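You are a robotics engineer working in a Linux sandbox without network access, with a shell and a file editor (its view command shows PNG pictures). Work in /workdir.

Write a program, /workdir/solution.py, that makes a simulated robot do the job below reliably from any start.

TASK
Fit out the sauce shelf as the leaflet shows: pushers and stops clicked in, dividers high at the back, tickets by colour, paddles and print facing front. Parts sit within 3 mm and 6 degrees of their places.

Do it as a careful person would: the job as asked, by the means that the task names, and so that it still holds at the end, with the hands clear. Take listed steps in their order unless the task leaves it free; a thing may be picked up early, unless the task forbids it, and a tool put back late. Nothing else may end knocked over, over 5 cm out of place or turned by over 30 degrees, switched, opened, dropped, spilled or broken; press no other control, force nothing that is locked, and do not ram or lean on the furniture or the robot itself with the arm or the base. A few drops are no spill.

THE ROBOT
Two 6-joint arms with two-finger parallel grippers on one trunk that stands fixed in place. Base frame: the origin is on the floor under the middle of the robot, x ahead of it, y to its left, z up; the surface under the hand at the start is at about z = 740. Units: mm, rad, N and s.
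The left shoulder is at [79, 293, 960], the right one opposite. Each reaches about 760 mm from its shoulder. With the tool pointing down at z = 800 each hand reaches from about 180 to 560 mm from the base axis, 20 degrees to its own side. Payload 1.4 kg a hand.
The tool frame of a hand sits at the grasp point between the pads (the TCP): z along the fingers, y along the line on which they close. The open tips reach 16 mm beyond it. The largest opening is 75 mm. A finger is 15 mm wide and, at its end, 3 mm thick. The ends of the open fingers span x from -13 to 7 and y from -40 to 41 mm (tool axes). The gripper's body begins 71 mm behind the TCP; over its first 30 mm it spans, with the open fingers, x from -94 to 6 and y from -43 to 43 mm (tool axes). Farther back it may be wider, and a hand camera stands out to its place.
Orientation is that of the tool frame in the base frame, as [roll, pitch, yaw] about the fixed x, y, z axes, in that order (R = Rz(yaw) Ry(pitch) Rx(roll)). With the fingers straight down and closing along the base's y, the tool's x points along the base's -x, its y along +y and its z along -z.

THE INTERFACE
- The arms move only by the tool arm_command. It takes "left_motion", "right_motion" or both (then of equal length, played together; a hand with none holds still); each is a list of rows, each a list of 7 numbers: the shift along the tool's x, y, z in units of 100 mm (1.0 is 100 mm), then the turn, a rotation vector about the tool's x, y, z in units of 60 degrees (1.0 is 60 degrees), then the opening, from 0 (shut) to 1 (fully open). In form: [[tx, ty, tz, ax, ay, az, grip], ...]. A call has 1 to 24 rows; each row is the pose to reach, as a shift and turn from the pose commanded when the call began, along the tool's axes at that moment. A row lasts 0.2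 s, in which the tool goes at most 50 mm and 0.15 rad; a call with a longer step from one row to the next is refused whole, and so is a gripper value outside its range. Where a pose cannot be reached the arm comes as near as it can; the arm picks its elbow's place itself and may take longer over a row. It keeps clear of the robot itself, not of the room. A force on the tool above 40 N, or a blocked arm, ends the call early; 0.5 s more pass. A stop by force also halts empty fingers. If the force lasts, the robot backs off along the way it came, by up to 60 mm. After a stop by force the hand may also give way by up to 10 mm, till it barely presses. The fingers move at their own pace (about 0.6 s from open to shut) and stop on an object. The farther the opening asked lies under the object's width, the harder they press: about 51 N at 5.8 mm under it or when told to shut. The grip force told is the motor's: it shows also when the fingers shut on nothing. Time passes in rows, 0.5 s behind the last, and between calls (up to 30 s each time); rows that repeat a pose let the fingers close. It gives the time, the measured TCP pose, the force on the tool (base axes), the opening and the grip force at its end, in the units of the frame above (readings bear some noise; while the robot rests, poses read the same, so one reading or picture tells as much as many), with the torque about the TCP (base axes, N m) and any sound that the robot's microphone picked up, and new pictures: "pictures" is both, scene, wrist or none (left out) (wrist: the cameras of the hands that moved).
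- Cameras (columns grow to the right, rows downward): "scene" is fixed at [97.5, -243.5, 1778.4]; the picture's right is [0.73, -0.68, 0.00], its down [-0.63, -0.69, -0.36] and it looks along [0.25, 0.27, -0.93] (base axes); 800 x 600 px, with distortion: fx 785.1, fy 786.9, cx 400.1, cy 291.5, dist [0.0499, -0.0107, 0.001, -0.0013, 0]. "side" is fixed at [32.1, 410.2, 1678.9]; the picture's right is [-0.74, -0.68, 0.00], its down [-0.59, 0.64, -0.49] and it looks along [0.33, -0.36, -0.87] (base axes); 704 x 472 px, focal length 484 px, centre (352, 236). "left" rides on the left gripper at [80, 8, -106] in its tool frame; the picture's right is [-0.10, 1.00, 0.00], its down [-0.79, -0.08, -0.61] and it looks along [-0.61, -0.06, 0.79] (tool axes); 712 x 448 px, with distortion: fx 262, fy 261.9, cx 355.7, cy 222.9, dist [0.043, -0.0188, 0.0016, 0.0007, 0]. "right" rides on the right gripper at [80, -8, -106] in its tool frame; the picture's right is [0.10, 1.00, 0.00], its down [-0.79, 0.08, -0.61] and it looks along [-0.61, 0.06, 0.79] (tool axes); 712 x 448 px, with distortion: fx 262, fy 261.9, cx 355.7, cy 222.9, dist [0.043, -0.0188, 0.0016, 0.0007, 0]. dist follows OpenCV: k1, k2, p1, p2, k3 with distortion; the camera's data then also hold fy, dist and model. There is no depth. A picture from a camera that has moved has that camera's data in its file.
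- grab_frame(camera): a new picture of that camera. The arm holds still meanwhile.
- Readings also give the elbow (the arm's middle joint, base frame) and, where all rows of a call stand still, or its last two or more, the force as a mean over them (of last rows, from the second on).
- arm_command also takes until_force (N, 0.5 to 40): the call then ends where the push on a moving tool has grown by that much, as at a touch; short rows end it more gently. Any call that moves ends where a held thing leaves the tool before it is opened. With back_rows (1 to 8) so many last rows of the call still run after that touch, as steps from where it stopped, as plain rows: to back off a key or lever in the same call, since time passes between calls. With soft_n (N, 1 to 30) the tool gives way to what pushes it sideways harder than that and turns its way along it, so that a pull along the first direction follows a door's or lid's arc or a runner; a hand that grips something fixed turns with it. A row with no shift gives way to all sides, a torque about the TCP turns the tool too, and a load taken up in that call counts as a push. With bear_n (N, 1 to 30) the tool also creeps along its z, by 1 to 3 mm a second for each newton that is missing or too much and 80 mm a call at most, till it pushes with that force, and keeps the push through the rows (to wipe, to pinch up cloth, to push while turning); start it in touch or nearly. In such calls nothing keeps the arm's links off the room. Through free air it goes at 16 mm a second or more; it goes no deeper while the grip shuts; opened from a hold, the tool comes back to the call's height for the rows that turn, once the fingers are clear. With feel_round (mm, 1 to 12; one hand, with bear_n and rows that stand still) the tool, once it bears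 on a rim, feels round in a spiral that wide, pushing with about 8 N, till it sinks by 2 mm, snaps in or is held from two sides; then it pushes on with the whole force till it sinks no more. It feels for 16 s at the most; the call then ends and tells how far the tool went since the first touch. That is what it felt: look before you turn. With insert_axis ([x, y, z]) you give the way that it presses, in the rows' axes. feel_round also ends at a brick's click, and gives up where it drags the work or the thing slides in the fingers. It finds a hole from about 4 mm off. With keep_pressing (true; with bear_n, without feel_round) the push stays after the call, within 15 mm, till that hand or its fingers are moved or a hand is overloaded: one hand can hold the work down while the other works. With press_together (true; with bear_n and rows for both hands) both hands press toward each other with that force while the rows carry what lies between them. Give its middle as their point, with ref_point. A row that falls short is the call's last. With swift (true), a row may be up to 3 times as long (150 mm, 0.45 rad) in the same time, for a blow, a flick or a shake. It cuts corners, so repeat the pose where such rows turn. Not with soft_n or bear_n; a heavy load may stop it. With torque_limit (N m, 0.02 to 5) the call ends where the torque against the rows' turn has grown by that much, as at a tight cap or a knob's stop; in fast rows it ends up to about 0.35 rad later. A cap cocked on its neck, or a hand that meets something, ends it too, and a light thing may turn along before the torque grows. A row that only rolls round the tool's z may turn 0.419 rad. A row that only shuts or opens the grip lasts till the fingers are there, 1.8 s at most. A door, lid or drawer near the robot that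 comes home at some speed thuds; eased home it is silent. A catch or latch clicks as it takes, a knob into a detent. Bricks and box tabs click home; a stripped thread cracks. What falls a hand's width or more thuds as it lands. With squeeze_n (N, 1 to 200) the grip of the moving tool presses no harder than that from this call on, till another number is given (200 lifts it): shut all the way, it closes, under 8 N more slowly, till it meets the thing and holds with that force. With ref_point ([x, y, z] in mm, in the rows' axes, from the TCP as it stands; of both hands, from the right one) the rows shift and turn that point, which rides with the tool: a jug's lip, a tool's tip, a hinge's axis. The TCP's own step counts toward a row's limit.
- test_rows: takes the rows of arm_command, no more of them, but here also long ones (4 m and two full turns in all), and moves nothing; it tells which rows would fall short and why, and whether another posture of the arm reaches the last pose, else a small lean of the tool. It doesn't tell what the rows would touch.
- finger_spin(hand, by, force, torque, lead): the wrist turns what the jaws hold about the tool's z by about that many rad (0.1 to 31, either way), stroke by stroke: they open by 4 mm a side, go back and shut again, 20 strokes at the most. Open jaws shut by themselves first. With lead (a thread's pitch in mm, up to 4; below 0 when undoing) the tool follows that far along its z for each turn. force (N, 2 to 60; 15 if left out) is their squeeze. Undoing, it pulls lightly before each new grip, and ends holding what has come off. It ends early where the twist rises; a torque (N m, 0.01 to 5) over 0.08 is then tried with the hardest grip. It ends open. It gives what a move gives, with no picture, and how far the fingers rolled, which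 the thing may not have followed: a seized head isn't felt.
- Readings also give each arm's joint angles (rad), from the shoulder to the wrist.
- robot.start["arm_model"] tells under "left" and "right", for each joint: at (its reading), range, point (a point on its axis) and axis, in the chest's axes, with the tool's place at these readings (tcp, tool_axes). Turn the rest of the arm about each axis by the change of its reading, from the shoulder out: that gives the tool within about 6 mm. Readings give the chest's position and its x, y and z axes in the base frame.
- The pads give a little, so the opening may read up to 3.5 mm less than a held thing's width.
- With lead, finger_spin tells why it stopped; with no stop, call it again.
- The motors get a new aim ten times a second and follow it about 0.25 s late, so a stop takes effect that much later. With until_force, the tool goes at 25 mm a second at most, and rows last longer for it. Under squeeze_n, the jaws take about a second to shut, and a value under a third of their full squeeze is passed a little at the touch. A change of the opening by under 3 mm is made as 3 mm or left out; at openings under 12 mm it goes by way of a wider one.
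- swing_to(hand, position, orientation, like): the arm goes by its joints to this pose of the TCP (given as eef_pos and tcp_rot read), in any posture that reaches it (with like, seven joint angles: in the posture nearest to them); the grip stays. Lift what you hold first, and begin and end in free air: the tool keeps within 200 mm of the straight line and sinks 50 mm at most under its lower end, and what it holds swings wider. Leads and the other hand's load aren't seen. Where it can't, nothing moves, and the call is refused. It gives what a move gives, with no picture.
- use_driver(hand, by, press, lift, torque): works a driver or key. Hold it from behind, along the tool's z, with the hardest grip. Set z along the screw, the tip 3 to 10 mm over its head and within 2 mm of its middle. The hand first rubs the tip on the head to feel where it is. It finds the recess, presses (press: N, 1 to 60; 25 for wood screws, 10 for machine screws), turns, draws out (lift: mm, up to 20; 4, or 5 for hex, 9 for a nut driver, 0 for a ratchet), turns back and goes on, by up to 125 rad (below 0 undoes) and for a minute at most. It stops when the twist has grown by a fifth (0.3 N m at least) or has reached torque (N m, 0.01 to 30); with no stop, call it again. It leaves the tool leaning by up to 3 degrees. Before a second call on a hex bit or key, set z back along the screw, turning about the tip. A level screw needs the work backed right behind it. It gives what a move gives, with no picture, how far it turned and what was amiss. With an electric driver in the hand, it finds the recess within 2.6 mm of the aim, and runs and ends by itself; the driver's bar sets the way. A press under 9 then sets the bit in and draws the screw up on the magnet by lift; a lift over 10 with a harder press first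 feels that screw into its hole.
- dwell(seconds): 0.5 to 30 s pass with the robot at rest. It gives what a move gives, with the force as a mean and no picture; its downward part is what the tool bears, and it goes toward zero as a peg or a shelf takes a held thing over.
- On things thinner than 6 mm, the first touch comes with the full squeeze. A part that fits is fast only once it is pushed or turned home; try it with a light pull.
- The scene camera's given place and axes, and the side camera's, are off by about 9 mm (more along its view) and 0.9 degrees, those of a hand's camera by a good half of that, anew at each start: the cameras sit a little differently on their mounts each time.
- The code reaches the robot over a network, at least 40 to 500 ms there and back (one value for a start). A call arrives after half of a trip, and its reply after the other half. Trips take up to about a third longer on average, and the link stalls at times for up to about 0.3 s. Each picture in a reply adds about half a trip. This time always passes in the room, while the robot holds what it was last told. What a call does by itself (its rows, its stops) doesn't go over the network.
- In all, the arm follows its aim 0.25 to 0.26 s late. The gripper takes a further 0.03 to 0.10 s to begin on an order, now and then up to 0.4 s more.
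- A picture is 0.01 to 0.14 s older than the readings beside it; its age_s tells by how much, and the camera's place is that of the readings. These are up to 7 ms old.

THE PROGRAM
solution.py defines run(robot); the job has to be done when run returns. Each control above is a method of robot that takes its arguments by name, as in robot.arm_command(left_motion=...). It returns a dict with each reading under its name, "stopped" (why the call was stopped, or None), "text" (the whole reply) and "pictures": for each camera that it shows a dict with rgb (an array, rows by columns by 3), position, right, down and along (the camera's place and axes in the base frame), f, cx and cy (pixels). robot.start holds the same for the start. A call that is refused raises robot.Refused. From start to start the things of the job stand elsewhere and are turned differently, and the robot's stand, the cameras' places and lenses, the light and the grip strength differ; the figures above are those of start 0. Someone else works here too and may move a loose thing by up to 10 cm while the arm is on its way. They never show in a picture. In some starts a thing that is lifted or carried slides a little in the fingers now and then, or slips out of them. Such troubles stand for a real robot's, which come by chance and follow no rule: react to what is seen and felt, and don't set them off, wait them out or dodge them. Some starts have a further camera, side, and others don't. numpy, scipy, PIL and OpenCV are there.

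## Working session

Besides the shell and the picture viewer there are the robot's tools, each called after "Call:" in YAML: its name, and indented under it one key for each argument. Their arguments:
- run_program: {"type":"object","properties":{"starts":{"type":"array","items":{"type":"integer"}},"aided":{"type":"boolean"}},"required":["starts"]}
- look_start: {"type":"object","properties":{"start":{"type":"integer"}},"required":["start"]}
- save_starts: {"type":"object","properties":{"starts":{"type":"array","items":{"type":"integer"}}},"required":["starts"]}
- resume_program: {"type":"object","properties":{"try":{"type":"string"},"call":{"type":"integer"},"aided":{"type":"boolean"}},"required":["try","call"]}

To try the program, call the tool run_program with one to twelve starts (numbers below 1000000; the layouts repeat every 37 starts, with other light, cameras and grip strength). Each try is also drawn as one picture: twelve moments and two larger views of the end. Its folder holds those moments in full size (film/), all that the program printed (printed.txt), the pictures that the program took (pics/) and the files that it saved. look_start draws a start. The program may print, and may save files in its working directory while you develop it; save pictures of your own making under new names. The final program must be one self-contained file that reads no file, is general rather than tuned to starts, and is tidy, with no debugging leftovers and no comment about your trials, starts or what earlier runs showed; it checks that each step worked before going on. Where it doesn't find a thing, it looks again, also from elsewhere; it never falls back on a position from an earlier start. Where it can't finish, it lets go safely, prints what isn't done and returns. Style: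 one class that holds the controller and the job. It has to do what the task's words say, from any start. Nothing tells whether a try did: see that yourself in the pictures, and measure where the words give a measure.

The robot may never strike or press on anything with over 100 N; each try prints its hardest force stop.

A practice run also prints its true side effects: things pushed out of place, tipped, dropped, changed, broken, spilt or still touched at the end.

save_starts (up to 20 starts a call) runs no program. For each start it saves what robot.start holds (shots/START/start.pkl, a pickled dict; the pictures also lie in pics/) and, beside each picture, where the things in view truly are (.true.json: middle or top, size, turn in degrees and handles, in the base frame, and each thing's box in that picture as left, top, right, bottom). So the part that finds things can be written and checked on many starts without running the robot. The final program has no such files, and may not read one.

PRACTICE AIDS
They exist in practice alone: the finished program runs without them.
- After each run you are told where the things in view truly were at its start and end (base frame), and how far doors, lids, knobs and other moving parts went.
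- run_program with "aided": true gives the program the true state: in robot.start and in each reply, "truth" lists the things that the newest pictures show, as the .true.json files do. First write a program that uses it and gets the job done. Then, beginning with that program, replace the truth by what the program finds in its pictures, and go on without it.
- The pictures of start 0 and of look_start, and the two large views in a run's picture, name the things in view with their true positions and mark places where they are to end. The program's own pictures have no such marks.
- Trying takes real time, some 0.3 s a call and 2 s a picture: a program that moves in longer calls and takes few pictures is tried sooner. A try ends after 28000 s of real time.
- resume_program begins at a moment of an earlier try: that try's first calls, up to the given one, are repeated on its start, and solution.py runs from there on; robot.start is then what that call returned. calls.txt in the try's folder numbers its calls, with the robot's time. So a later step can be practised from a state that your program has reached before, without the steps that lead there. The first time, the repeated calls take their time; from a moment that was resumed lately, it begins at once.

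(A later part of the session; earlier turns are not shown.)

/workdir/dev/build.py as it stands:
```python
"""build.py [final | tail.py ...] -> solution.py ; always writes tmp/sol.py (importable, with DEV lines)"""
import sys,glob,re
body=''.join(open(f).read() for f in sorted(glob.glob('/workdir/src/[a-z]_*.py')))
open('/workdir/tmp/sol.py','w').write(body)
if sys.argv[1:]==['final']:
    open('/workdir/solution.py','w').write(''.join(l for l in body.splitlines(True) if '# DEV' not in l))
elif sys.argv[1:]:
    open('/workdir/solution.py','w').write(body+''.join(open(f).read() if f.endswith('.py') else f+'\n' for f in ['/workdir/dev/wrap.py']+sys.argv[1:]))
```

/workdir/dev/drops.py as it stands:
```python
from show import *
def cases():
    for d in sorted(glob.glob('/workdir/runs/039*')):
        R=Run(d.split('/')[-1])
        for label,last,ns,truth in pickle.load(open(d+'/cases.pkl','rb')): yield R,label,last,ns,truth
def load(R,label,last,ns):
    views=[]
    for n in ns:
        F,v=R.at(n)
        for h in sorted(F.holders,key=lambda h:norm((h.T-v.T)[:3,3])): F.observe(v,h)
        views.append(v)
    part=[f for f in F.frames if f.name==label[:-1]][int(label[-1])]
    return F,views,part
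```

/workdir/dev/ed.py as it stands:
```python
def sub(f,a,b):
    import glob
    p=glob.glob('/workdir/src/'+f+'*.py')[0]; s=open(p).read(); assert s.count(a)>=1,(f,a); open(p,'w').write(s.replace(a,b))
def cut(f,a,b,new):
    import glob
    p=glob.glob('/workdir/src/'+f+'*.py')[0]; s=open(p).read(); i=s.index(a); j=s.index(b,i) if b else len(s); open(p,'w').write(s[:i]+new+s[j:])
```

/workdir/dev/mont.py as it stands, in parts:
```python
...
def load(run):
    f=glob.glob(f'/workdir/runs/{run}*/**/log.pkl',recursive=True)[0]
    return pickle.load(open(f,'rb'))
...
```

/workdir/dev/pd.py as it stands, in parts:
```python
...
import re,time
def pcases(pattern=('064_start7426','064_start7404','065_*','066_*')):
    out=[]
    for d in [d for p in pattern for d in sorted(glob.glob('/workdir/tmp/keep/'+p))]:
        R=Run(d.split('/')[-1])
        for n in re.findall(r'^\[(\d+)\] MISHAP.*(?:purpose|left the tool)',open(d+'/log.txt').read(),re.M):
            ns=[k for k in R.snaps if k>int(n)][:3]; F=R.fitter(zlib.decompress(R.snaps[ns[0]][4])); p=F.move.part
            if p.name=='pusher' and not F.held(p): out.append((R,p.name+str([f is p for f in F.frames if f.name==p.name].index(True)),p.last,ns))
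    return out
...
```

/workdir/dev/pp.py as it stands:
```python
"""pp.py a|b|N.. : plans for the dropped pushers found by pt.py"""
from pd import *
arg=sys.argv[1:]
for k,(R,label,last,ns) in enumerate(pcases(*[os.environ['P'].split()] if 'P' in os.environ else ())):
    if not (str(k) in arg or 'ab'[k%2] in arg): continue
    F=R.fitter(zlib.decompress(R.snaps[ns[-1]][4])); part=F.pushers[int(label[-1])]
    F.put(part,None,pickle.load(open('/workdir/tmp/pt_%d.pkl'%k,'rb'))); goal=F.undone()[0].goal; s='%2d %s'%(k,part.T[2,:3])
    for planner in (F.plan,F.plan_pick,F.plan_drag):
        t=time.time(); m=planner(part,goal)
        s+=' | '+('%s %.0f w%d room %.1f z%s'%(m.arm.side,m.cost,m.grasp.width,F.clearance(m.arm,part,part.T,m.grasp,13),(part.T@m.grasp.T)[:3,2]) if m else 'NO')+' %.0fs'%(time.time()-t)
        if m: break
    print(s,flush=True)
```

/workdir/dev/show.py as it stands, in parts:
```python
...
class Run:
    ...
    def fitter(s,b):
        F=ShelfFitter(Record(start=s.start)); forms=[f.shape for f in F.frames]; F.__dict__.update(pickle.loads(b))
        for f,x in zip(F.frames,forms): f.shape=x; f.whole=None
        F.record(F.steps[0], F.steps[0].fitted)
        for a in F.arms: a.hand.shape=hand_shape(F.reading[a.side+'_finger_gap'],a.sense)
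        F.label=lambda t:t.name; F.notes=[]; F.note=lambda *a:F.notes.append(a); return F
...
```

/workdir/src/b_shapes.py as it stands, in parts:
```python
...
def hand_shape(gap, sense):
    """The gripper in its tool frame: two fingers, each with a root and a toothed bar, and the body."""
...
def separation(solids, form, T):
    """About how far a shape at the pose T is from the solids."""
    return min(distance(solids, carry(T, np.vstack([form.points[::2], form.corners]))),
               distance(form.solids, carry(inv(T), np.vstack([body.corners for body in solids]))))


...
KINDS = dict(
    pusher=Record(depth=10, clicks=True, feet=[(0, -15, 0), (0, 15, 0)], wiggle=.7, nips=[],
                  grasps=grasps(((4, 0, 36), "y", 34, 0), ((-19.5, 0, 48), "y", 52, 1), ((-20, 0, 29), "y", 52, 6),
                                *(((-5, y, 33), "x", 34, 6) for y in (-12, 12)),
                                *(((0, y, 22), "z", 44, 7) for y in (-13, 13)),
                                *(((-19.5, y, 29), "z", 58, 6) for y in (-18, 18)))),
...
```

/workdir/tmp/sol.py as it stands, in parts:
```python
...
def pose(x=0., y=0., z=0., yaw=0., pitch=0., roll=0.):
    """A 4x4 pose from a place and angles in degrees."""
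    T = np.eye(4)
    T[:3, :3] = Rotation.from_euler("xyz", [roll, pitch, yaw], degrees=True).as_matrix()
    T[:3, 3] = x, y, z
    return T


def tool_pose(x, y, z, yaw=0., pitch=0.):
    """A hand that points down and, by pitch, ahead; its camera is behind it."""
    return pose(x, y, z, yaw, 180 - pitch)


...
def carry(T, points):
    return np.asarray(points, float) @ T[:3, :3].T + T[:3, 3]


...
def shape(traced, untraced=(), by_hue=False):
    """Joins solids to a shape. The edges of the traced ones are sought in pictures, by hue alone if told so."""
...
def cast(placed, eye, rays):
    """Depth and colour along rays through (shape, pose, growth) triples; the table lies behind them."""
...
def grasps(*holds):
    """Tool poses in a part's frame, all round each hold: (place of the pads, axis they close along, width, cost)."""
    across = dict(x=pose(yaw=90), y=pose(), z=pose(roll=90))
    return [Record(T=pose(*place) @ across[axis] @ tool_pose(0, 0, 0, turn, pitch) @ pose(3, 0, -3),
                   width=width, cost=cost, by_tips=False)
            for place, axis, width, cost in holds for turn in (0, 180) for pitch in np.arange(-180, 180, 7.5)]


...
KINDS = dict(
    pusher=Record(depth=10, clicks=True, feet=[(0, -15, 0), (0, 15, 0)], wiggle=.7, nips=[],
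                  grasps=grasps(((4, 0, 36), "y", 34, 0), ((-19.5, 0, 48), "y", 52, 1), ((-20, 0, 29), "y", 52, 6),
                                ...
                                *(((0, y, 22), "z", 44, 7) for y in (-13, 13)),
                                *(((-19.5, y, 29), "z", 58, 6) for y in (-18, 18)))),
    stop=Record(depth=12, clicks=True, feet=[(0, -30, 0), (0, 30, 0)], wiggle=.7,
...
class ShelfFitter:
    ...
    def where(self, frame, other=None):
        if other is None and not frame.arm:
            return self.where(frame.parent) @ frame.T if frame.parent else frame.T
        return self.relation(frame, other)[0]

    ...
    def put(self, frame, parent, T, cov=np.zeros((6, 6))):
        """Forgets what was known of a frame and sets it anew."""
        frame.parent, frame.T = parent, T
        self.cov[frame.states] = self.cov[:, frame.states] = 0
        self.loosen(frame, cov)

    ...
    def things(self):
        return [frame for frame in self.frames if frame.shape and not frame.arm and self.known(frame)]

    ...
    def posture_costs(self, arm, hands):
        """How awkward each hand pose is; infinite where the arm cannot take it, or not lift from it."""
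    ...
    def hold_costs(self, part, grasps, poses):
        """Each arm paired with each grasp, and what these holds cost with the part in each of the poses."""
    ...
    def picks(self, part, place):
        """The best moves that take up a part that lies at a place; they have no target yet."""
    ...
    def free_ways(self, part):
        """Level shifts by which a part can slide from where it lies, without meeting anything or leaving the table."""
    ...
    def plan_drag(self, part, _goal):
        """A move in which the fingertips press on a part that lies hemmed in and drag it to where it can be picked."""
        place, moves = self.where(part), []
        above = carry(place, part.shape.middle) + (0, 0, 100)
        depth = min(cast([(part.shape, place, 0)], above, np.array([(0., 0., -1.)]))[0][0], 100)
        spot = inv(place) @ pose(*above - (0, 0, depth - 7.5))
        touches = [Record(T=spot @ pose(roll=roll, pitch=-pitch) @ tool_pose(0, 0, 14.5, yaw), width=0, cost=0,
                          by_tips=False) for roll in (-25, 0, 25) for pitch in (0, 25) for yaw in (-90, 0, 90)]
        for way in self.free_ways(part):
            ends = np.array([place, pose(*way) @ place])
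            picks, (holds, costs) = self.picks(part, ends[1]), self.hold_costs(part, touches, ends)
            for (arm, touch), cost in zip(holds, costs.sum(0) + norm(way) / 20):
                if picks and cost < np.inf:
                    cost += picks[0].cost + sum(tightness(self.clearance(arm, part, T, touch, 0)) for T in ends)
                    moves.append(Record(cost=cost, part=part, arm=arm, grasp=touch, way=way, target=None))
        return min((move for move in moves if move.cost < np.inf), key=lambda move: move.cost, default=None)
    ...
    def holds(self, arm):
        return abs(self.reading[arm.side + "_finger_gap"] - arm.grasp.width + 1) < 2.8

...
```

View /workdir/tmp/a.png

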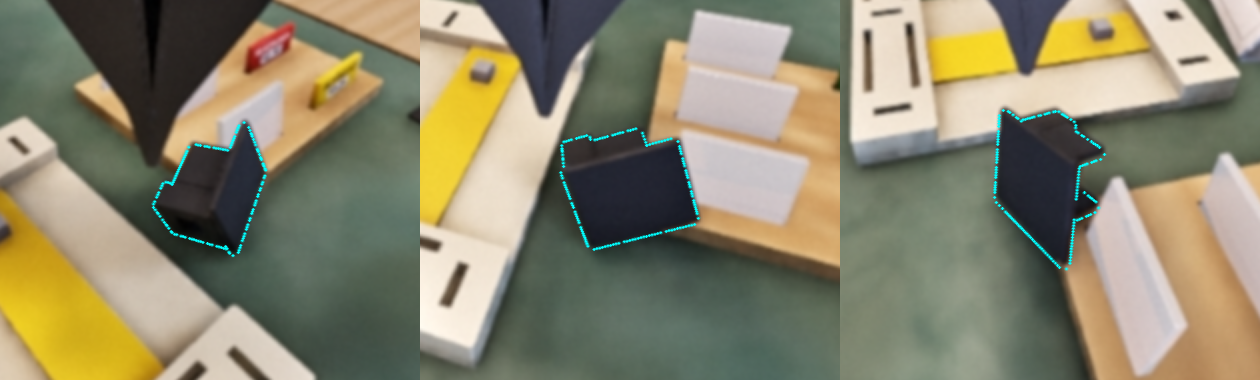

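```bash
cd /workdir && python - <<'E'
import sys; sys.path.insert(0,'dev')
from ed import *
sub('b','''wiggle=.7, nips=[],''','''wiggle=.7,''')
sub('b','''"z", 58, 6) for y in (-18, 18)))),''','''"z", 58, 6) for y in (-18, 18))),
                  nips=grasps(*(((-19.5, y, 57), "x", 5, 6) for y in (-22, 22)))),''')
E
python dev/build.py && export OMP_NUM_THREADS=1; cd dev; (/usr/bin/time -v python pp.py 2 0 3 9 11 2>&1 | grep "^ *[0-9]\|Maximum res" > ../tmp/o1.txt & python pp.py 13 19 > ../tmp/o2.txt; wait); cat ../tmp/o1.txt ../tmp/o2.txt
```

```text
13 [-0.97 -0.02  0.25] | NO 0s | right 23 w58 room 6.2 z[ 0.25  0.01 -0.97] 43s
19 [0.06 0.95 0.29] | NO 1s | right 25 w5 room 6.4 z[ 0.33 -0.42 -0.85] 51s
```

```bash
cd /workdir/dev && export OMP_NUM_THREADS=1; (python pp.py 2 0 3 9 11 > ../tmp/o1.txt & python -m cProfile -s cumtime pp.py 19 | head -40 > ../tmp/o2.txt; wait); cat ../tmp/o1.txt; cut -c1-140 ../tmp/o2.txt
```

```text
 0 [0.85 0.   0.52] | right 12 w34 room 15.9 z[ 0.11 -0.21 -0.97] 0s
 2 [-0.25  0.92  0.31] | NO 0s | NO 0s | NO 1s
 3 [ 0.83 -0.12  0.54] | right 12 w34 room 8.1 z[-0.06  0.23 -0.97] 0s
 9 [0.08 0.32 0.95] | right 6 w34 room 8.1 z[ 0.24  0.38 -0.89] 0s
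11 [-0.98  0.13 -0.17] | right 19 w52 room 10.9 z[ 0.26  0.25 -0.93] 2s
19 [0.06 0.95 0.29] | NO 1s | right 25 w5 room 6.4 z[ 0.33 -0.42 -0.85] 53s
         27069900 function calls (26902737 primitive calls) in 60.005 seconds

   Ordered by: cumulative time

   ncalls  tottime  percall  cumtime  percall filename:lineno(function)
    381/1    0.003    0.000   60.006   60.006 {built-in method builtins.exec}
        1    0.009    0.009   60.006   60.006 pp.py:1(<module>)
       13    2.247    0.173   53.859    4.143 sol.py:1260(plan)
        1    0.015    0.015   53.302   53.302 sol.py:1328(plan_pick)
       26    0.409    0.016   20.113    0.774 sol.py:1185(hold_costs)
       64    4.944    0.077   19.697    0.308 sol.py:1174(posture_costs)
    51281    0.281    0.000   19.273    0.000 sol.py:344(separation)
     3855    0.350    0.000   18.382    0.005 sol.py:1194(clearance)
   108261    0.053    0.000   17.297    0.000 sol.py:339(distance)
   259984    0.179    0.000   17.267    0.000 {built-in method builtins.min}
   960825    4.903    0.000   17.088    0.000 sol.py:341(<genexpr>)
       12    0.133    0.011   17.017    1.418 sol.py:1249(meetings)
  1909469   14.154    0.000   14.154    0.000 {method 'reduce' of 'numpy.ufunc' objects}
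     4079   12.212    0.003   13.247    0.003 sol.py:126(joint_angles)
   857226    0.254    0.000   10.975    0.000 {method 'max' of 'numpy.ndarray' objects}
   861108    0.156    0.000   10.727    0.000 _methods.py:41(_amax)
        1    0.002    0.002    5.311    5.311 pd.py:4(pcases)
       42    0.002    0.000    4.758    0.113 show.py:29(fitter)
       42    0.005    0.000    4.318    0.103 sol.py:487(__init__)
    18999    1.017    0.000    4.314    0.000 sol.py:111(forward)
   890406    0.260    0.000    3.828    0.000 {method 'min' of 'numpy.ndarray' objects}
     3713    1.328    0.000    3.801    0.001 sol.py:158(solid)
   894288    0.159    0.000    3.577    0.000 _methods.py:45(_amin)
    16779    3.029    0.000    3.029    0.000 {method 'argmin' of 'numpy.ndarray' objects}
     1270    0.042    0.000    2.947    0.002 sol.py:1210(hands_apart)
     7566    0.072    0.000    2.112    0.000 sol.py:1155(lean)
     3783    0.083    0.000    1.982    0.001 sol.py:1068(angles_for)
     2345    0.008    0.000    1.869    0.001 sol.py:177(box)
     7566    0.036    0.000    1.756    0.000 sol.py:1160(cramp)
    45564    0.508    0.000    1.649    0.000 numeric.py:1556(cross)
   142871    0.996    0.000    1.468    0.000 _index_tricks_impl.py:344(__getitem__)
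     3783    0.041    0.000    1.201    0.000 sol.py:560(causes)
    59648    0.839    0.000    1.180    0.000 sol.py:19(pose)
   148223    0.318    0.000    1.172    0.000 numeric.py:1482(moveaxis)
```

```bash
cd /workdir/dev && export OMP_NUM_THREADS=1; grep -n "nips=grasps" ../src/b_shapes.py; python - <<'E'
from pd import *
R,label,last,ns=pcases(['064_start7426','064_start7404','065_start7404'])[2]
F=R.fitter(zlib.decompress(R.snaps[ns[-1]][4])); part=F.pushers[int(label[-1])]
F.put(part,None,pickle.load(open('/workdir/tmp/pt_2.pkl','rb')))
kind=KINDS['pusher']; place=part.T
holds,(costs,)=F.hold_costs(part,kind.nips,place[None])
for h in np.flatnonzero(np.isfinite(costs)):
    arm,g=holds[h]
    if arm is F.left: continue
    opened=hand_shape(g.width+13,arm.sense); hand=place@g.T
    near={th.name:round(separation(opened.solids,th.shape,inv(hand)@F.where(th)),1) for th in F.things() if th is not part and separation(opened.solids,th.shape,inv(hand)@F.where(th))<6}
    print(g.T[:3,3],g.T[:3,2],'%.1f'%costs[h],'self %.1f'%separation([*opened.solids, arm.housing], part.shape, inv(g.T)),near)
E
```

```text
320:                  nips=grasps(*(((-19.5, y, 57), "x", 5, 6) for y in (-22, 22)))),
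[-19.5 -17.9  58.1] [-0.   -0.87  0.5 ] 10.0 self -10.3 {'shelf': np.float64(-10.9), 'rack': np.float64(-5.6), 'stop': np.float64(-2.0)}
[-19.5  -18.08  58.62] [-0.   -0.92  0.38] 9.2 self -6.7 {'shelf': np.float64(-3.4), 'rack': np.float64(-5.8), 'stop': np.float64(-3.7)}
[-19.5  -18.33  59.12] [-0.   -0.97  0.26] 8.6 self -7.1 {'shelf': np.float64(3.0), 'rack': np.float64(-5.5), 'stop': np.float64(-3.9)}
[-19.5  -18.63  59.58] [-0.   -0.99  0.13] 8.1 self -7.8 {'rack': np.float64(-5.5), 'stop': np.float64(-4.0)}
[-19.5 -19.   60. ] [-0. -1. -0.] 7.7 self -6.4 {'rack': np.float64(-5.0), 'stop': np.float64(-5.8)}
[-19.5  -19.42  60.37] [-0.   -0.99 -0.13] 7.4 self -5.6 {'rack': np.float64(-5.3), 'stop': np.float64(-5.8)}
[-19.5  -19.88  60.67] [-0.   -0.97 -0.26] 7.4 self -5.6 {'rack': np.float64(-5.9), 'stop': np.float64(-5.6)}
[-19.5  -20.38  60.92] [-0.   -0.92 -0.38] 7.6 self -5.7 {'rack': np.float64(-5.7), 'stop': np.float64(-5.6)}
[-19.5  -18.63  54.42] [-0.   -0.99 -0.13] 7.3 self 4.0 {'rack': np.float64(-4.7), 'stop': np.float64(-5.8)}
[-19.5 -19.   54. ] [-0. -1.  0.] 7.0 self 3.5 {'rack': np.float64(-3.9), 'stop': np.float64(-5.8)}
[-19.5  -19.42  53.63] [-0.   -0.99  0.13] 7.0 self -1.7 {'rack': np.float64(-4.1), 'stop': np.float64(-5.6)}
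[-19.5  -19.88  53.33] [-0.   -0.97  0.26] 7.1 self -7.0 {'rack': np.float64(-3.7), 'stop': np.float64(-5.6)}
[-19.5  -20.38  53.08] [-0.   -0.92  0.38] 7.3 self -7.1 {'rack': np.float64(-3.7), 'stop': np.float64(-5.7)}
[-19.5 -20.9  52.9] [-0.   -0.87  0.5 ] 7.6 self -6.8 {'rack': np.float64(-3.9), 'stop': np.float64(-5.2)}
[-19.5  -21.45  52.79] [-0.   -0.79  0.61] 8.1 self -6.3 {'rack': np.float64(-4.3), 'stop': np.float64(-5.0)}
[-19.5  -22.    52.76] [-0.   -0.71  0.71] 8.8 self -5.6 {'rack': np.float64(-5.0), 'stop': np.float64(-4.1)}
[-19.5  26.1  58.1] [-0.   -0.87  0.5 ] 10.6 self -0.9 {'stop': np.float64(-1.5)}
[-19.5   25.92  58.62] [-0.   -0.92  0.38] 9.8 self -0.9 {'stop': np.float64(-1.5)}
[-19.5   25.67  59.12] [-0.   -0.97  0.26] 9.3 self -0.4 {'stop': np.float64(-1.5)}
[-19.5   25.37  59.58] [-0.   -0.99  0.13] 8.9 self 0.5 {'stop': np.float64(-1.5)}
```

```bash
cd /workdir && python - <<'E'
import sys; sys.path.insert(0,'dev')
from ed import *
sub('b','''nips=grasps(*(((-19.5, y, 57), "x", 5, 6) for y in (-22, 22)))),''','''nips=grasps(*(((-19.5, y, 57), "x", 5, 6) for y in (-22, 22)),
                              *(((-19.5, y, 25), "x", 5, 14) for y in (-31.6, 31.6)))),''')
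E
python dev/build.py && export OMP_NUM_THREADS=1; cd dev; python pp.py 2
```

```text
 2 [-0.25  0.92  0.31] | NO 0s | NO 0s | NO 1s
```

```bash
cd /workdir/dev && export OMP_NUM_THREADS=1; python - <<'E'
from pd import *
R,label,last,ns=pcases(['064_start7426','064_start7404','065_start7404'])[2]
F=R.fitter(zlib.decompress(R.snaps[ns[-1]][4])); part=F.pushers[int(label[-1])]
F.put(part,None,pickle.load(open('/workdir/tmp/pt_2.pkl','rb')))
kind=KINDS['pusher']; place=part.T
holds,(costs,)=F.hold_costs(part,kind.nips,place[None])
for h in np.flatnonzero(np.isfinite(costs)):
    arm,g=holds[h]
    if g.T[1,3]<28: continue
    opened=hand_shape(g.width+13,arm.sense); hand=place@g.T
    near={th.name:round(float(separation(opened.solids,th.shape,inv(hand)@F.where(th))),1) for th in F.things() if th is not part and separation(opened.solids,th.shape,inv(hand)@F.where(th))<6}
    print(arm.side,g.T[:3,3],g.T[:3,2],'%.1f'%costs[h],'self %.1f'%separation([*opened.solids, arm.housing], part.shape, inv(g.T)),near)
E
```

```text
left [-19.5   32.15  20.79] [-0.   -0.79  0.61] 18.3 self -0.3 {}
left [-19.5   31.6   20.76] [-0.   -0.71  0.71] 16.5 self -0.2 {}
```

```bash
cd /workdir/dev && export OMP_NUM_THREADS=1; python - <<'E'
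from pd import *
R,label,last,ns=pcases(['064_start7426','064_start7404','065_start7404'])[2]
F=self=R.fitter(zlib.decompress(R.snaps[ns[-1]][4])); part=F.pushers[int(label[-1])]
F.put(part,None,pickle.load(open('/workdir/tmp/pt_2.pkl','rb')))
place=part.T
above = carry(place, part.shape.middle) + (0, 0, 100)
depth = min(cast([(part.shape, place, 0)], above, np.array([(0., 0., -1.)]))[0][0], 100)
spot = inv(place) @ pose(*above - (0, 0, depth - 7.5)); print(spot[:3,3],part.shape.middle)
for roll in (-25,0,25):
  for pitch in (0,25):
    for yaw in (-90,0,90):
        T=spot @ pose(roll=roll, pitch=-pitch) @ tool_pose(0, 0, 14.5, yaw)
        print(roll,pitch,yaw,'%.1f'%separation(hand_shape(0,-1).solids,part.shape,inv(T)),F.posture_costs(F.right,place@T))
for way in F.free_ways(part): print(way,len(F.picks(part,pose(*way)@place)))
E
```

```text
[-13.26  23.86  29.41] [-6.65  0.   21.24]
-25 0 -90 -2.1 0.7838911947711518
-25 0 0 -2.3 inf
-25 0 90 -1.3 2.2110172570047295
-25 25 -90 -1.9 1.2629607713968385
-25 25 0 -2.5 0.6091683544276469
-25 25 90 -1.7 1.8418684745613976
0 0 -90 -1.6 0.5563053152805454
0 0 0 -2.3 0.9126509769929321
0 0 90 -1.6 0.5914252220904975
0 25 -90 -1.7 0.9016012425094417
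0 25 0 -1.8 0.23174461732134294
0 25 90 -1.0 0.7396339079666377
25 0 -90 -2.0 1.6342445301131932
25 0 0 -2.3 1.0875357765725302
25 0 90 -1.6 0.4159376400283652
25 25 -90 -1.8 1.9133778624358553
25 25 0 -1.3 0.5608793228546608
25 25 90 -1.8 0.6990013561860073
[-33.08  11.42   0.  ] 14
[-31.47 -15.32   0.  ] 14
[-58.45 -28.44   0.  ] 16
[-89.92 -43.76   0.  ] 16
```

```bash
cd /workdir && python - <<'E'
import sys; sys.path.insert(0,'dev')
from ed import *
sub('b','''for y in (-22, 22)),
                              *(((-19.5, y, 25), "x", 5, 14) for y in (-31.6, 31.6)))),''','''for y in (-22, 22)))),''')
cut('f','''        depth = min(cast([(part.shape''','''        for way in self.free_ways(part):''','''        rays = np.array([(x, y, -100.) for x, y in ((0, 0), (9, 0), (-9, 0), (0, 9), (0, -9))])
        touches = [Record(T=inv(place) @ pose(*above + depth * ray + (0, 0, 7.5), roll=roll, pitch=-pitch)
                          @ tool_pose(0, 0, 14.5, yaw), width=0, cost=norm(ray[:2]), by_tips=False)
                   for depth, ray in zip(cast([(part.shape, place, 0)], above, rays)[0], rays) if depth < np.inf
                   for roll in (-25, 0, 25) for pitch in (0, 25) for yaw in (-90, 0, 90)]
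''')
E
python dev/build.py && export OMP_NUM_THREADS=1; cd dev; python pp.py 2; cd ..; python dev/build.py dev/x4.py 'WHICH="sdth"'
```

```text
 2 [-0.25  0.92  0.31] | NO 1s | NO 0s | right 27 w0 room 19.1 z[ 0.42  0.   -0.91] 2s
```

Call:
run_program:
  starts: [7404,7406,7410,7421,7426,7432]

```text
start 7404: the program ran to its end; ended at 1046 s after 450 calls; force stops 0; side effects: none; picture: runs/067_start7404/film.png
truly, at the start (base frame, mm): lane divider middle [500.0, 181.0, 775.0], turned -90.0 degrees; lane divider middle [500.0, 223.0, 775.0], turned -90.0 degrees; lane divider middle [500.0, 265.0, 775.0], turned -90.0 degrees; lane divider middle [500.0, 307.0, 775.0], turned -90.0 degrees; marinara ticket middle [565.0, -383.0, 758.0], turned -90.0 degrees; pesto ticket middle [625.0, -383.0, 758.0], turned -90.0 degrees; alfredo ticket middle [505.0, -383.0, 758.0], turned -90.0 degrees; header sign middle [500.0, 353.0, 800.0], turned 0.0 degrees; pusher middle [352.0, -209.0, 769.0], turned -75.0 degrees; front stop middle [505.0, -287.0, 766.0], turned -90.0 degrees; pusher middle [357.0, -345.0, 759.0], turned 34.0 degrees; front stop middle [565.0, -287.0, 766.0], turned -90.0 degrees; pusher middle [427.0, -435.0, 759.0], turned 82.0 degrees; front stop middle [625.0, -287.0, 766.0], turned -90.0 degrees; sealed dip cup middle [385.0, 498.0, 760.0], turned -90.0 degrees; frozen spinach stromboli middle [525.0, 498.0, 756.0], turned -93.0 degrees
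truly, at the end (base frame, mm): lane divider middle [509.0, 92.0, 785.0], turned -90.0 degrees; lane divider middle [500.0, 223.0, 775.0], turned -90.0 degrees; lane divider middle [500.0, 265.0, 775.0], turned -90.0 degrees; lane divider middle [500.0, 307.0, 775.0], turned -90.0 degrees; marinara ticket middle [404.0, 48.0, 768.0], turned -90.0 degrees; pesto ticket middle [625.0, -383.0, 758.0], turned -90.0 degrees; alfredo ticket middle [505.0, -383.0, 758.0], turned -90.0 degrees; header sign middle [500.0, 353.0, 800.0], turned 0.0 degrees; pusher middle [352.0, -209.0, 769.0], turned -75.0 degrees; front stop middle [431.0, 48.0, 776.0], turned -90.0 degrees; pusher middle [357.0, -345.0, 759.0], turned 34.0 degrees; front stop middle [565.0, -287.0, 766.0], turned -90.0 degrees; pusher middle [427.0, -435.0, 759.0], turned 82.0 degrees; front stop middle [625.0, -287.0, 766.0], turned -90.0 degrees; sealed dip cup middle [385.0, 498.0, 760.0], turned -90.0 degrees; brown pizza box left front ear middle [354.0, 648.0, 741.0], turned to 0.0 degrees (shut 90.0, open 0.0)
truly, parts that move: brown pizza box left front ear turns from 90 (shut) to 0 (open) degrees: 0 at the start, 0 to 0 on the way, 0 at the end
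Mishap: dropped on purpose
Mishap: there is no header that a hand can bring to its place
Mishap: there is no header that a hand can bring to its place
Mishap: there is no header that a hand can bring to its place
Mishap: there is no header that a hand can bring to its place
Mishap: there is no header that a hand can bring to its place
Mishap: there is no header that a hand can bring to its place
Mishap: there is no header that a hand can bring to its place
Mishap: there is no header that a hand can bring to its place
Mishap: there is no header that a hand can bring to its place
Mishap: there is no header that a hand can bring to its place
Mishap: there is no header that a hand can bring to its place
Mishap: there is no header that a hand can bring to its place
Mishap: there is no header that a hand can bring to its place
Mishap: there is no header that a hand can bring to its place
Mishap: there is no header that a hand can bring to its place
Not fitted: header
Fitted, but not passed by a last inspection: stop, divider, ticket
calls 450 robot t 1046.0 real 977 in calls 618

start 7406: the program ran to its end; ended at 552 s after 332 calls; force stops 0; side effects: none; picture: runs/067_start7406/film.png
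truly, at the start (base frame, mm): lane divider middle [400.0, 231.0, 775.0], turned -90.0 degrees; lane divider middle [400.0, 273.0, 775.0], turned -90.0 degrees; lane divider middle [400.0, 315.0, 775.0], turned -90.0 degrees; lane divider middle [400.0, 357.0, 775.0], turned -90.0 degrees; marinara ticket middle [465.0, -333.0, 758.0], turned -90.0 degrees; pesto ticket middle [525.0, -333.0, 758.0], turned -90.0 degrees; alfredo ticket middle [405.0, -333.0, 758.0], turned -90.0 degrees; header sign middle [400.0, 403.0, 800.0], turned 0.0 degrees; pusher middle [330.0, -209.0, 769.0], turned -90.0 degrees; front stop middle [405.0, -237.0, 766.0], turned -90.0 degrees; pusher middle [241.0, -276.0, 769.0], turned -105.0 degrees; front stop middle [465.0, -237.0, 766.0], turned -90.0 degrees; pusher middle [248.0, -380.0, 769.0], turned -110.0 degrees; front stop middle [525.0, -237.0, 766.0], turned -90.0 degrees; sauce shelf middle [410.0, 10.0, 752.0], turned -90.0 degrees; sauce shelf leaflet middle [690.0, -46.0, 873.0], turned -88.0 degrees
truly, at the end (base frame, mm): lane divider middle [448.0, -34.0, 785.0], turned -90.0 degrees; lane divider middle [400.0, 273.0, 775.0], turned -90.0 degrees; lane divider middle [400.0, 315.0, 775.0], turned -90.0 degrees; lane divider middle [400.0, 357.0, 775.0], turned -90.0 degrees; marinara ticket middle [465.0, -333.0, 758.0], turned -90.0 degrees; pesto ticket middle [525.0, -333.0, 758.0], turned -90.0 degrees; alfredo ticket middle [342.0, -78.0, 768.0], turned -90.0 degrees; header sign middle [550.0, 9.0, 810.0], turned -90.0 degrees; pusher middle [330.0, -209.0, 769.0], turned -90.0 degrees; front stop middle [369.0, -78.0, 776.0], turned -90.0 degrees; pusher middle [241.0, -276.0, 769.0], turned -105.0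 degrees; front stop middle [465.0, -237.0, 766.0], turned -90.0 degrees; pusher middle [248.0, -380.0, 769.0], turned -110.0 degrees; front stop middle [525.0, -237.0, 766.0], turned -90.0 degrees; sealed dip cup middle [285.0, 547.0, 760.0], turned -90.0 degrees; frozen spinach stromboli middle [425.0, 548.0, 756.0], turned -93.0 degrees
Mishap: dropped on purpose
Mishap: dropped on purpose
calls 332 robot t 552.2 real 524 in calls 418

start 7410: the program ran to its end; ended at 980 s after 503 calls; force stops 0; side effects: none; picture: runs/067_start7410/film.png
truly, at the start (base frame, mm): lane divider middle [550.0, 231.0, 775.0], turned -90.0 degrees; lane divider middle [550.0, 273.0, 775.0], turned -90.0 degrees; lane divider middle [550.0, 315.0, 775.0], turned -90.0 degrees; lane divider middle [550.0, 357.0, 775.0], turned -90.0 degrees; marinara ticket middle [615.0, -333.0, 758.0], turned -90.0 degrees; pesto ticket middle [675.0, -333.0, 758.0], turned -90.0 degrees; alfredo ticket middle [555.0, -333.0, 758.0], turned -90.0 degrees; header sign middle [550.0, 403.0, 800.0], turned 0.0 degrees; pusher middle [453.0, -185.0, 769.0], turned -93.0 degrees; front stop middle [555.0, -237.0, 766.0], turned -90.0 degrees; pusher middle [476.0, -284.0, 769.0], turned -107.0 degrees; front stop middle [615.0, -237.0, 766.0], turned -90.0 degrees; pusher middle [471.0, -389.0, 769.0], turned -71.0 degrees; front stop middle [675.0, -237.0, 766.0], turned -90.0 degrees; sealed dip cup middle [435.0, 548.0, 760.0], turned -90.0 degrees; brown pizza box left front ear middle [404.0, 698.0, 741.0], turned to 0.0 degrees (shut 90.0, open 0.0)
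truly, at the end (base frame, mm): lane divider middle [550.0, -120.0, 785.0], turned -90.0 degrees; lane divider middle [550.0, 272.0, 775.0], turned -90.0 degrees; lane divider middle [550.0, 321.0, 775.0], turned -90.0 degrees; lane divider middle [551.0, 351.0, 775.0], turned -90.0 degrees; marinara ticket middle [615.0, -333.0, 758.0], turned -90.0 degrees; pesto ticket middle [444.0, 10.0, 768.0], turned -90.0 degrees; alfredo ticket middle [555.0, -333.0, 758.0], turned -90.0 degrees; header sign middle [530.0, 318.0, 803.0], turned -2.0 degrees; pusher middle [453.0, -185.0, 769.0], turned -93.0 degrees; front stop middle [471.0, 11.0, 776.0], turned -90.0 degrees; pusher middle [476.0, -284.0, 769.0], turned -107.0 degrees; front stop middle [615.0, -237.0, 766.0], turned -90.0 degrees; pusher middle [471.0, -389.0, 769.0], turned -71.0 degrees; front stop middle [675.0, -237.0, 766.0], turned -90.0 degrees; sealed dip cup middle [435.0, 548.0, 760.0], turned -90.0 degrees; brown pizza box left front ear middle [404.0, 698.0, 741.0], turned to 0.0 degrees (shut 90.0, open 0.0)
truly, parts that move: brown pizza box left front ear turns from 90 (shut) to 0 (open) degrees: 0 at the start, 0 to 0 on the way, 0 at the end
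Mishap: dropped on purpose
Mishap: there is no header that a hand can bring to its place
Mishap: there is no header that a hand can bring to its place
Mishap: there is no header that a hand can bring to its place
Mishap: there is no header that a hand can bring to its place
Mishap: there is no header that a hand can bring to its place
Mishap: there is no header that a hand can bring to its place
Mishap: there is no header that a hand can bring to its place
Mishap: there is no header that a hand can bring to its place
Mishap: there is no header that a hand can bring to its place
Mishap: there is no header that a hand can bring to its place
Mishap: there is no header that a hand can bring to its place
Mishap: there is no header that a hand can bring to its place
Mishap: there is no header that a hand can bring to its place
Mishap: there is no header that a hand can bring to its place
Mishap: there is no header that a hand can bring to its place
Not fitted: header
Fitted, but not passed by a last inspection: stop, divider, ticket
calls 503 robot t 979.9 real 717 in calls 648

start 7421: the program ran to its end; ended at 594 s after 340 calls; force stops 0; side effects: none; picture: runs/067_start7421/film.png
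truly, at the start (base frame, mm): lane divider middle [500.0, 281.0, 775.0], turned -90.0 degrees; lane divider middle [500.0, 323.0, 775.0], turned -90.0 degrees; lane divider middle [500.0, 365.0, 775.0], turned -90.0 degrees; lane divider middle [500.0, 407.0, 775.0], turned -90.0 degrees; marinara ticket middle [565.0, -283.0, 758.0], turned -90.0 degrees; pesto ticket middle [625.0, -283.0, 758.0], turned -90.0 degrees; alfredo ticket middle [505.0, -283.0, 758.0], turned -90.0 degrees; header sign middle [500.0, 453.0, 800.0], turned 0.0 degrees; pusher middle [361.0, -161.0, 759.0], turned 112.0 degrees; front stop middle [505.0, -187.0, 766.0], turned -90.0 degrees; pusher middle [387.0, -253.0, 769.0], turned -89.0 degrees; front stop middle [565.0, -187.0, 766.0], turned -90.0 degrees; pusher middle [420.0, -346.0, 769.0], turned -85.0 degrees; front stop middle [625.0, -187.0, 766.0], turned -90.0 degrees; sauce shelf middle [510.0, 60.0, 752.0], turned -90.0 degrees; punch carrier middle [545.0, -685.0, 751.0], turned -90.0 degrees
truly, at the end (base frame, mm): lane divider middle [502.0, -70.0, 785.0], turned -89.0 degrees; lane divider middle [500.0, 323.0, 775.0], turned -90.0 degrees; lane divider middle [500.0, 365.0, 775.0], turned -90.0 degrees; lane divider middle [500.0, 407.0, 775.0], turned -90.0 degrees; marinara ticket middle [565.0, -283.0, 758.0], turned -90.0 degrees; pesto ticket middle [393.0, 58.0, 768.0], turned -89.0 degrees; alfredo ticket middle [505.0, -283.0, 758.0], turned -90.0 degrees; header sign middle [600.0, 63.0, 810.0], turned -89.0 degrees; pusher middle [361.0, -161.0, 759.0], turned 112.0 degrees; front stop middle [505.0, -187.0, 766.0], turned -90.0 degrees; pusher middle [387.0, -253.0, 769.0], turned -89.0 degrees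; front stop middle [419.0, 147.0, 776.0], turned -89.0 degrees; pusher middle [420.0, -346.0, 769.0], turned -85.0 degrees; front stop middle [625.0, -187.0, 766.0], turned -90.0 degrees; sealed dip cup middle [385.0, 598.0, 760.0], turned -90.0 degrees; brown pizza box left front ear middle [354.0, 748.0, 741.0], turned to 0.0 degrees (shut 90.0, open 0.0)
truly, parts that move: brown pizza box left front ear turns from 90 (shut) to 0 (open) degrees: 0 at the start, 0 to 0 on the way, 0 at the end
Mishap: dropped on purpose
calls 340 robot t 593.5 real 556 in calls 475

start 7426: the program ran to its end; ended at 557 s after 369 calls; force stops 0; side effects: none; picture: runs/067_start7426/film.png
truly, at the start (base frame, mm): lane divider middle [500.0, 181.0, 775.0], turned -90.0 degrees; lane divider middle [500.0, 223.0, 775.0], turned -90.0 degrees; lane divider middle [500.0, 265.0, 775.0], turned -90.0 degrees; lane divider middle [500.0, 307.0, 775.0], turned -90.0 degrees; marinara ticket middle [565.0, -383.0, 758.0], turned -90.0 degrees; pesto ticket middle [625.0, -383.0, 758.0], turned -90.0 degrees; alfredo ticket middle [505.0, -383.0, 758.0], turned -90.0 degrees; header sign middle [500.0, 353.0, 800.0], turned 0.0 degrees; pusher middle [343.0, -255.0, 769.0], turned -62.0 degrees; front stop middle [505.0, -287.0, 766.0], turned -90.0 degrees; pusher middle [432.0, -275.0, 769.0], turned -118.0 degrees; front stop middle [565.0, -287.0, 766.0], turned -90.0 degrees; pusher middle [357.0, -401.0, 769.0], turned -75.0 degrees; front stop middle [625.0, -287.0, 766.0], turned -90.0 degrees; sealed dip cup middle [385.0, 498.0, 760.0], turned -90.0 degrees; frozen spinach stromboli middle [525.0, 498.0, 756.0], turned -93.0 degrees
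truly, at the end (base frame, mm): lane divider middle [503.0, 2.0, 785.0], turned -91.0 degrees; lane divider middle [500.0, 223.0, 775.0], turned -90.0 degrees; lane divider middle [500.0, 265.0, 775.0], turned -90.0 degrees; lane divider middle [500.0, 307.0, 775.0], turned -90.0 degrees; marinara ticket middle [565.0, -383.0, 758.0], turned -90.0 degrees; pesto ticket middle [625.0, -383.0, 758.0], turned -90.0 degrees; alfredo ticket middle [394.0, -127.0, 768.0], turned -91.0 degrees; header sign middle [603.0, -44.0, 810.0], turned -91.0 degrees; pusher middle [343.0, -255.0, 769.0], turned -62.0 degrees; front stop middle [422.0, -128.0, 776.0], turned -91.0 degrees; pusher middle [432.0, -275.0, 769.0], turned -118.0 degrees; front stop middle [565.0, -287.0, 766.0], turned -90.0 degrees; pusher middle [357.0, -401.0, 769.0], turned -75.0 degrees; front stop middle [625.0, -287.0, 766.0], turned -90.0 degrees; sealed dip cup middle [385.0, 498.0, 760.0], turned -90.0 degrees; brown pizza box left front ear middle [354.0, 648.0, 741.0], turned to 0.0 degrees (shut 90.0, open 0.0)
truly, parts that move: brown pizza box left front ear turns from 90 (shut) to 0 (open) degrees: 0 at the start, 0 to 0 on the way, 0 at the end
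Mishap: the divider has left the hand
Mishap: the left arm stopped short (stopped in row 1 (left hand): the held thing left the tool; the commanded pose is now the measured one)
Mishap: dropped on purpose
calls 369 robot t 556.5 real 544 in calls 464

start 7432: the program ran to its end; ended at 1784 s after 828 calls; force stops 0; side effects: lanes sign on the floor; picture: runs/067_start7432/film.png
truly, at the start (base frame, mm): lane divider middle [500.0, 231.0, 775.0], turned -90.0 degrees; lane divider middle [500.0, 273.0, 775.0], turned -90.0 degrees; lane divider middle [500.0, 315.0, 775.0], turned -90.0 degrees; lane divider middle [500.0, 357.0, 775.0], turned -90.0 degrees; marinara ticket middle [565.0, -333.0, 758.0], turned -90.0 degrees; pesto ticket middle [625.0, -333.0, 758.0], turned -90.0 degrees; alfredo ticket middle [505.0, -333.0, 758.0], turned -90.0 degrees; header sign middle [500.0, 403.0, 800.0], turned 0.0 degrees; pusher middle [394.0, -218.0, 769.0], turned -97.0 degrees; front stop middle [505.0, -237.0, 766.0], turned -90.0 degrees; pusher middle [412.0, -298.0, 769.0], turned -82.0 degrees; front stop middle [565.0, -237.0, 766.0], turned -90.0 degrees; pusher middle [337.0, -325.0, 769.0], turned -96.0 degrees; front stop middle [625.0, -237.0, 766.0], turned -90.0 degrees; sealed dip cup middle [385.0, 548.0, 760.0], turned -90.0 degrees; frozen spinach stromboli middle [525.0, 548.0, 756.0], turned -93.0 degrees
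truly, at the end (base frame, mm): lane divider middle [499.0, 53.0, 785.0], turned -89.0 degrees; lane divider middle [500.0, 273.0, 775.0], turned -90.0 degrees; lane divider middle [500.0, 315.0, 775.0], turned -90.0 degrees; lane divider middle [500.0, 356.0, 775.0], turned -90.0 degrees; marinara ticket middle [392.0, 96.0, 768.0], turned -89.0 degrees; pesto ticket middle [625.0, -333.0, 758.0], turned -90.0 degrees; alfredo ticket middle [505.0, -333.0, 758.0], turned -90.0 degrees; header sign middle [-572.0, 41.0, 5.0], turned 14.0 degrees; pusher middle [394.0, -218.0, 769.0], turned -97.0 degrees; front stop middle [420.0, 96.0, 776.0], turned -89.0 degrees; pusher middle [412.0, -298.0, 769.0], turned -82.0 degrees; front stop middle [565.0, -237.0, 766.0], turned -90.0 degrees; pusher middle [337.0, -325.0, 769.0], turned -96.0 degrees; front stop middle [625.0, -237.0, 766.0], turned -90.0 degrees; sealed dip cup middle [385.0, 548.0, 760.0], turned -90.0 degrees; brown pizza box left front ear middle [354.0, 698.0, 741.0], turned to 0.0 degrees (shut 90.0, open 0.0)
truly, parts that move: brown pizza box left front ear turns from 90 (shut) to 0 (open) degrees: 0 at the start, 0 to 0 on the way, 0 at the end
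Mishap: dropped on purpose
Mishap: a header is nowhere to be seen
Mishap: there is no header that a hand can bring to its place
Mishap: a header is nowhere to be seen
Mishap: there is no header that a hand can bring to its place
Mishap: a header is nowhere to be seen
Mishap: there is no header that a hand can bring to its place
Mishap: a header is nowhere to be seen
Mishap: there is no header that a hand can bring to its place
Mishap: a header is nowhere to be seen
Mishap: there is no header that a hand can bring to its place
Mishap: a header is nowhere to be seen
Mishap: there is no header that a hand can bring to its place
Mishap: a header is nowhere to be seen
Mishap: there is no header that a hand can bring to its place
Mishap: a header is nowhere to be seen
Not fitted: header
Fitted, but not passed by a last inspection: stop, divider, ticket
calls 828 robot t 1784.3 real 1279 in calls 1029
```

```bash
cd /workdir && export OMP_NUM_THREADS=1; cp -r runs/067_start74{04,10,32,26} tmp/keep/; for s in 7404 7410; do echo == $s; n=$(grep -n "on purpose" tmp/keep/067_start$s/log.txt | head -1 | cut -d: -f1); sed -n "$((n-12)),$((n+45))p" tmp/keep/067_start$s/log.txt | grep -v "fit rack\|fit shelf\|settle" | cut -c1-150; done; grep -B12 -A3 "has left" tmp/keep/067_start7426/log.txt | cut -c1-170
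```

```text
== 7404
[130] sits divider0 [ 0.18 -0.05 -1.55] [ 0.29  0.35 -0.17]
[130] MARK 2
[130] move ticket0 right cost 6.29 [-5.92  0.   34.62] [ 0.38  0.   -0.92] to [-106.   88.   10.] [1. 0. 0.] True
[136]   fit ticket0 OK  sh 1.00 n 71 blur 1.0 chi 1 [ 0.28 -0.04 -0.3   0.04 -0.02 -0.15]
[140]   fit ticket0 BAD sh 0.64 n 69 blur 0.5 chi 2 [ 0.16 -0.15 -0.33  0.06 -0.01  0.03]
[140]   fit ticket0 OK  sh 0.76 n 70 blur 6.0 chi 1 [-0.04 -0.02 -1.4  -0.39  3.58 -0.45]
[140] grasp ticket [ 1.74 -1.09 -0.42  0.04 -0.31 -0.1 ]
[147] MISHAP dropped on purpose
[153] MARK 2
[157]   fit ticket0 BAD sh 0.11 n 106 blur 4.0 chi 3 [ 0.91  4.13 -2.28 -3.29  0.33  1.9 ]
[157]   fit ticket0 BAD sh 0.25 n 104 blur 7.2 chi 16 [-10.49  20.11  -5.74  -4.18   1.4   10.43]
[160]   fit ticket0 BAD sh 0.37 n 118 blur 4.1 chi 22 [-4.6   6.08 -8.12 -8.77 -3.61  1.17]
[160]   fit ticket0 BAD sh 0.62 n 120 blur 7.8 chi 59 [-15.77   2.3  -19.   -15.43   1.88  -4.93]
[163]   fit ticket0 BAD sh 0.47 n 105 blur 3.7 chi 52 [ -8.67   3.77 -12.95  -9.91  -6.82  10.06]
[163]   fit ticket0 BAD sh 0.47 n 106 blur 6.8 chi 29 [-26.88  -7.53 -11.42  -5.52  -4.04  -8.81]
[163]    try ticket0 [ 558.56 -394.77  725.7 ] [-0.29 -0.1   0.95] 0.20 0.56
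[163]    try ticket0 [ 558.26 -393.84  755.34] [ 1.   -0.06 -0.  ] 0.32 1.00
[163]    try ticket0 [ 593.82 -385.71  755.57] [-1.   -0.07 -0.02] 0.32 0.98
[163]    try ticket0 [ 592.95 -385.77  756.71] [-0.99 -0.07 -0.09] 0.32 0.98
[163]    try ticket0 [ 547.9  -396.04  751.96] [ 0.99 -0.05  0.12] 0.29 0.68
[163]    try ticket0 [ 593.84 -385.76  755.6 ] [ 1.    0.07 -0.02] 0.28 0.98
[163]   fit ticket0 OK  sh 1.00 n 50 blur 2.3 chi 2 [ 1.48  1.09  2.    0.9   0.67 -2.74]
[163] move ticket0 right cost 16.96 [-15.68   7.18  18.  ] [ 0.91 -0.41  0.  ] to other hand False
[168]   fit ticket0 OK  sh 1.00 n 96 blur 2.3 chi 5 [-0.71 -0.42 -2.28  0.93 -1.1  -0.01]
[172]   fit ticket0 OK  sh 1.00 n 92 blur 0.5 chi 1 [ 0.08 -0.14 -0.2   0.08  0.2   0.05]
[172] grasp ticket [ 1.2   0.41 -0.82  0.06  0.43  0.14]
[178]   fit ticket0 OK  sh 1.00 n 98 blur 2.9 chi 2 [-0.59  0.71 -0.06 -0.52 -0.19 -0.62]
[178] held ticket [-0.76  1.05  0.37 -0.46 -0.38 -0.37] 34.80
[178] move over left cost 12.89 [-5.92  0.   34.62] [ 0.38  0.   -0.92] at [404.92  83.41 947.56] [ 0.37  0.5  -0.78] [-0.04 -0.56 -0.83] True
[182]   fit ticket0 OK  sh 1.00 n 100 blur 1.1 chi 0 [-0.12 -0.04  0.06 -0.03 -0.03 -0.03]
[191] grasp ticket [ 0.86  0.52 -1.69  0.05 -0.07  0.25]
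[196]   fit ticket0 OK  sh 1.00 n 97 blur 3.1 chi 2 [ 0.93  0.06 -0.11  0.2   1.67 -0.11]
[196] MARK 2
== 7410
[198]   fit ticket1 OK  sh 1.00 n 70 blur 2.8 chi 2 [ 0.16 -0.5  -0.77  0.15  2.06  0.03]
[198] sits ticket1 [ 0.57 -0.45 -0.77] [0.15 2.05 0.02]
[198] MARK 3
[198] move header0 left cost 7.93 [  0.     4.21 107.45] [-0.   -0.79 -0.61] to [101.   0.  10.] [1. 0. 0.] True
[204]   fit header0 OK  sh 0.79 n 180 blur 3.4 chi 1 [-0.24  0.15 -0.03 -0.03  0.61  0.3 ]
[209]   fit header0 OK  sh 0.99 n 105 blur 1.8 chi 7 [-0.61 -0.57 -0.28  0.04 -0.34 -0.12]
[209] grasp header [ 0.4  -0.78 -0.9  -0.09 -0.15 -0.12]
[216] MISHAP dropped on purpose
[222] MARK 3
[227]   fit header0 BAD sh 0.16 n 349 blur 6.9 chi 8 [-1.12  5.38 -1.05 -5.67  3.   -2.92]
[227]   fit header0 BAD sh 0.10 n 244 blur 12.0 chi 7 [ 2.26 -9.48 -0.57 -1.18  3.95 10.1 ]
[232]   fit header0 BAD sh 0.37 n 321 blur 10.7 chi 23 [  9.95   1.66  -0.15   0.02 -11.57  -0.22]
[232]   fit header0 BAD sh 0.37 n 318 blur 18.8 chi 17 [ 10.53   0.53  -0.49  -0.02 -11.62   0.16]
[237]   fit header0 BAD sh 0.05 n 312 blur 6.1 chi 4 [ 3.37 -3.97 -0.78  0.5   3.13  2.59]
[237]   fit header0 BAD sh 0.37 n 355 blur 10.3 chi 49 [-25.67  29.59 -10.76   1.38   4.24  10.71]
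[237]    try header0 [524.95 363.1  851.1 ] [-0.6  0.  -0.8] 0.25 0.94
[237]    try header0 [524.95 363.1  851.11] [ 0.6 -0.  -0.8] 0.24 0.94
[237]   fit header0 OK  sh 1.00 n 213 blur 6.6 chi 1 [-0.03  0.33  0.05  0.14 -0.58  0.46]
[237] MISHAP there is no header that a hand can bring to its place
[243] MARK 3
[247]   fit header0 OK  sh 0.96 n 167 blur 8.1 chi 0 [-0.46 -0.64  0.64  0.03  1.2  -0.51]
[250]   fit header0 OK  sh 1.00 n 310 blur 0.5 chi 10 [-0.01 -0.27 -0.54 -0.33 -0.31  0.01]
[253]   fit header0 OK  sh 1.00 n 268 blur 0.4 chi 1 [ 0.1  -0.23  0.07 -0.03 -0.04  0.06]
[253] MISHAP there is no header that a hand can bring to its place
[259] MARK 3
[263]   fit header0 OK  sh 0.99 n 168 blur 8.3 chi 0 [-0.1   0.42  0.4   0.3   0.19  0.01]
[266]   fit header0 OK  sh 1.00 n 297 blur 0.5 chi 11 [ 0.03 -0.55 -0.47 -0.37 -0.26 -0.02]
[269]   fit header0 OK  sh 1.00 n 265 blur 0.4 chi 1 [ 0.1  -0.14  0.01  0.01 -0.04  0.07]
[269] MISHAP there is no header that a hand can bring to its place
[275] MARK 3
[279]   fit header0 OK  sh 0.99 n 182 blur 8.4 chi 0 [ 0.13  0.46  0.38  0.31  0.11 -0.  ]
[124] grasp divider [ 0.05  0.55 -0.52  0.26 -0.51 -0.02]
[129]   fit rack1 OK  sh 1.00 n 79 blur 1.1 chi 1 [-0.48 -0.07 -0.44 -0.02  0.09 -0.02]
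[129]   fit shelf0 OK  sh 0.95 n 297 blur 0.6 chi 1 [-0.09 -0.05  0.3  -0.05 -0.06  0.04]
[129]   fit divider0 BAD sh 0.58 n 73 blur 1.1 chi 7 [-0.03 -0.88  0.08 -0.48  0.04  0.19]
[129]   fit divider0 OK  sh 0.93 n 71 blur 3.4 chi 18 [ 23.39  -1.19 -10.15  -1.24 -24.38   0.27]
[129]   fit divider0 OK  sh 1.00 n 94 blur 3.9 chi 11 [  1.29  -1.71 -42.33  -0.55  -0.29  -0.13]
[129]   fit divider0 OK  sh 1.00 n 77 blur 4.1 chi 12 [ 21.32  -1.41 -25.41  -0.83 -18.01   0.3 ]
[129]   fit divider0 OK  sh 0.89 n 66 blur 2.3 chi 9 [-19.71  -1.19   2.4   -0.43  17.67   0.86]
[129]   fit divider0 OK  sh 1.00 n 74 blur 2.5 chi 7 [-1.55 -1.36 -5.85 -0.69  2.53  0.56]
[129]   fit divider0 OK  sh 1.00 n 79 blur 3.7 chi 22 [ 36.13  -1.41 -15.55  -1.07 -29.94  -0.32]
[129]   fit divider0 BAD sh 0.69 n 84 blur 9.3 chi 14 [ 18.98  -1.02 -12.87  -0.4   -5.75  -0.79]
[129] SLID divider0 [  1.29  -1.71 -42.33  -0.54  -0.29  -0.13] 
[129] MISHAP the divider has left the hand
[130] stopped ['t: 209.4', "left joints allow a turn about the tool's z of: [2.269, -1.745]", 'stopped in row 1 (left hand): the held thing left the tool; the commanded p
[131] MISHAP the left arm stopped short (stopped in row 1 (left hand): the held thing left the tool; the commanded pose is now the measured one)
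[134] MARK 1
```

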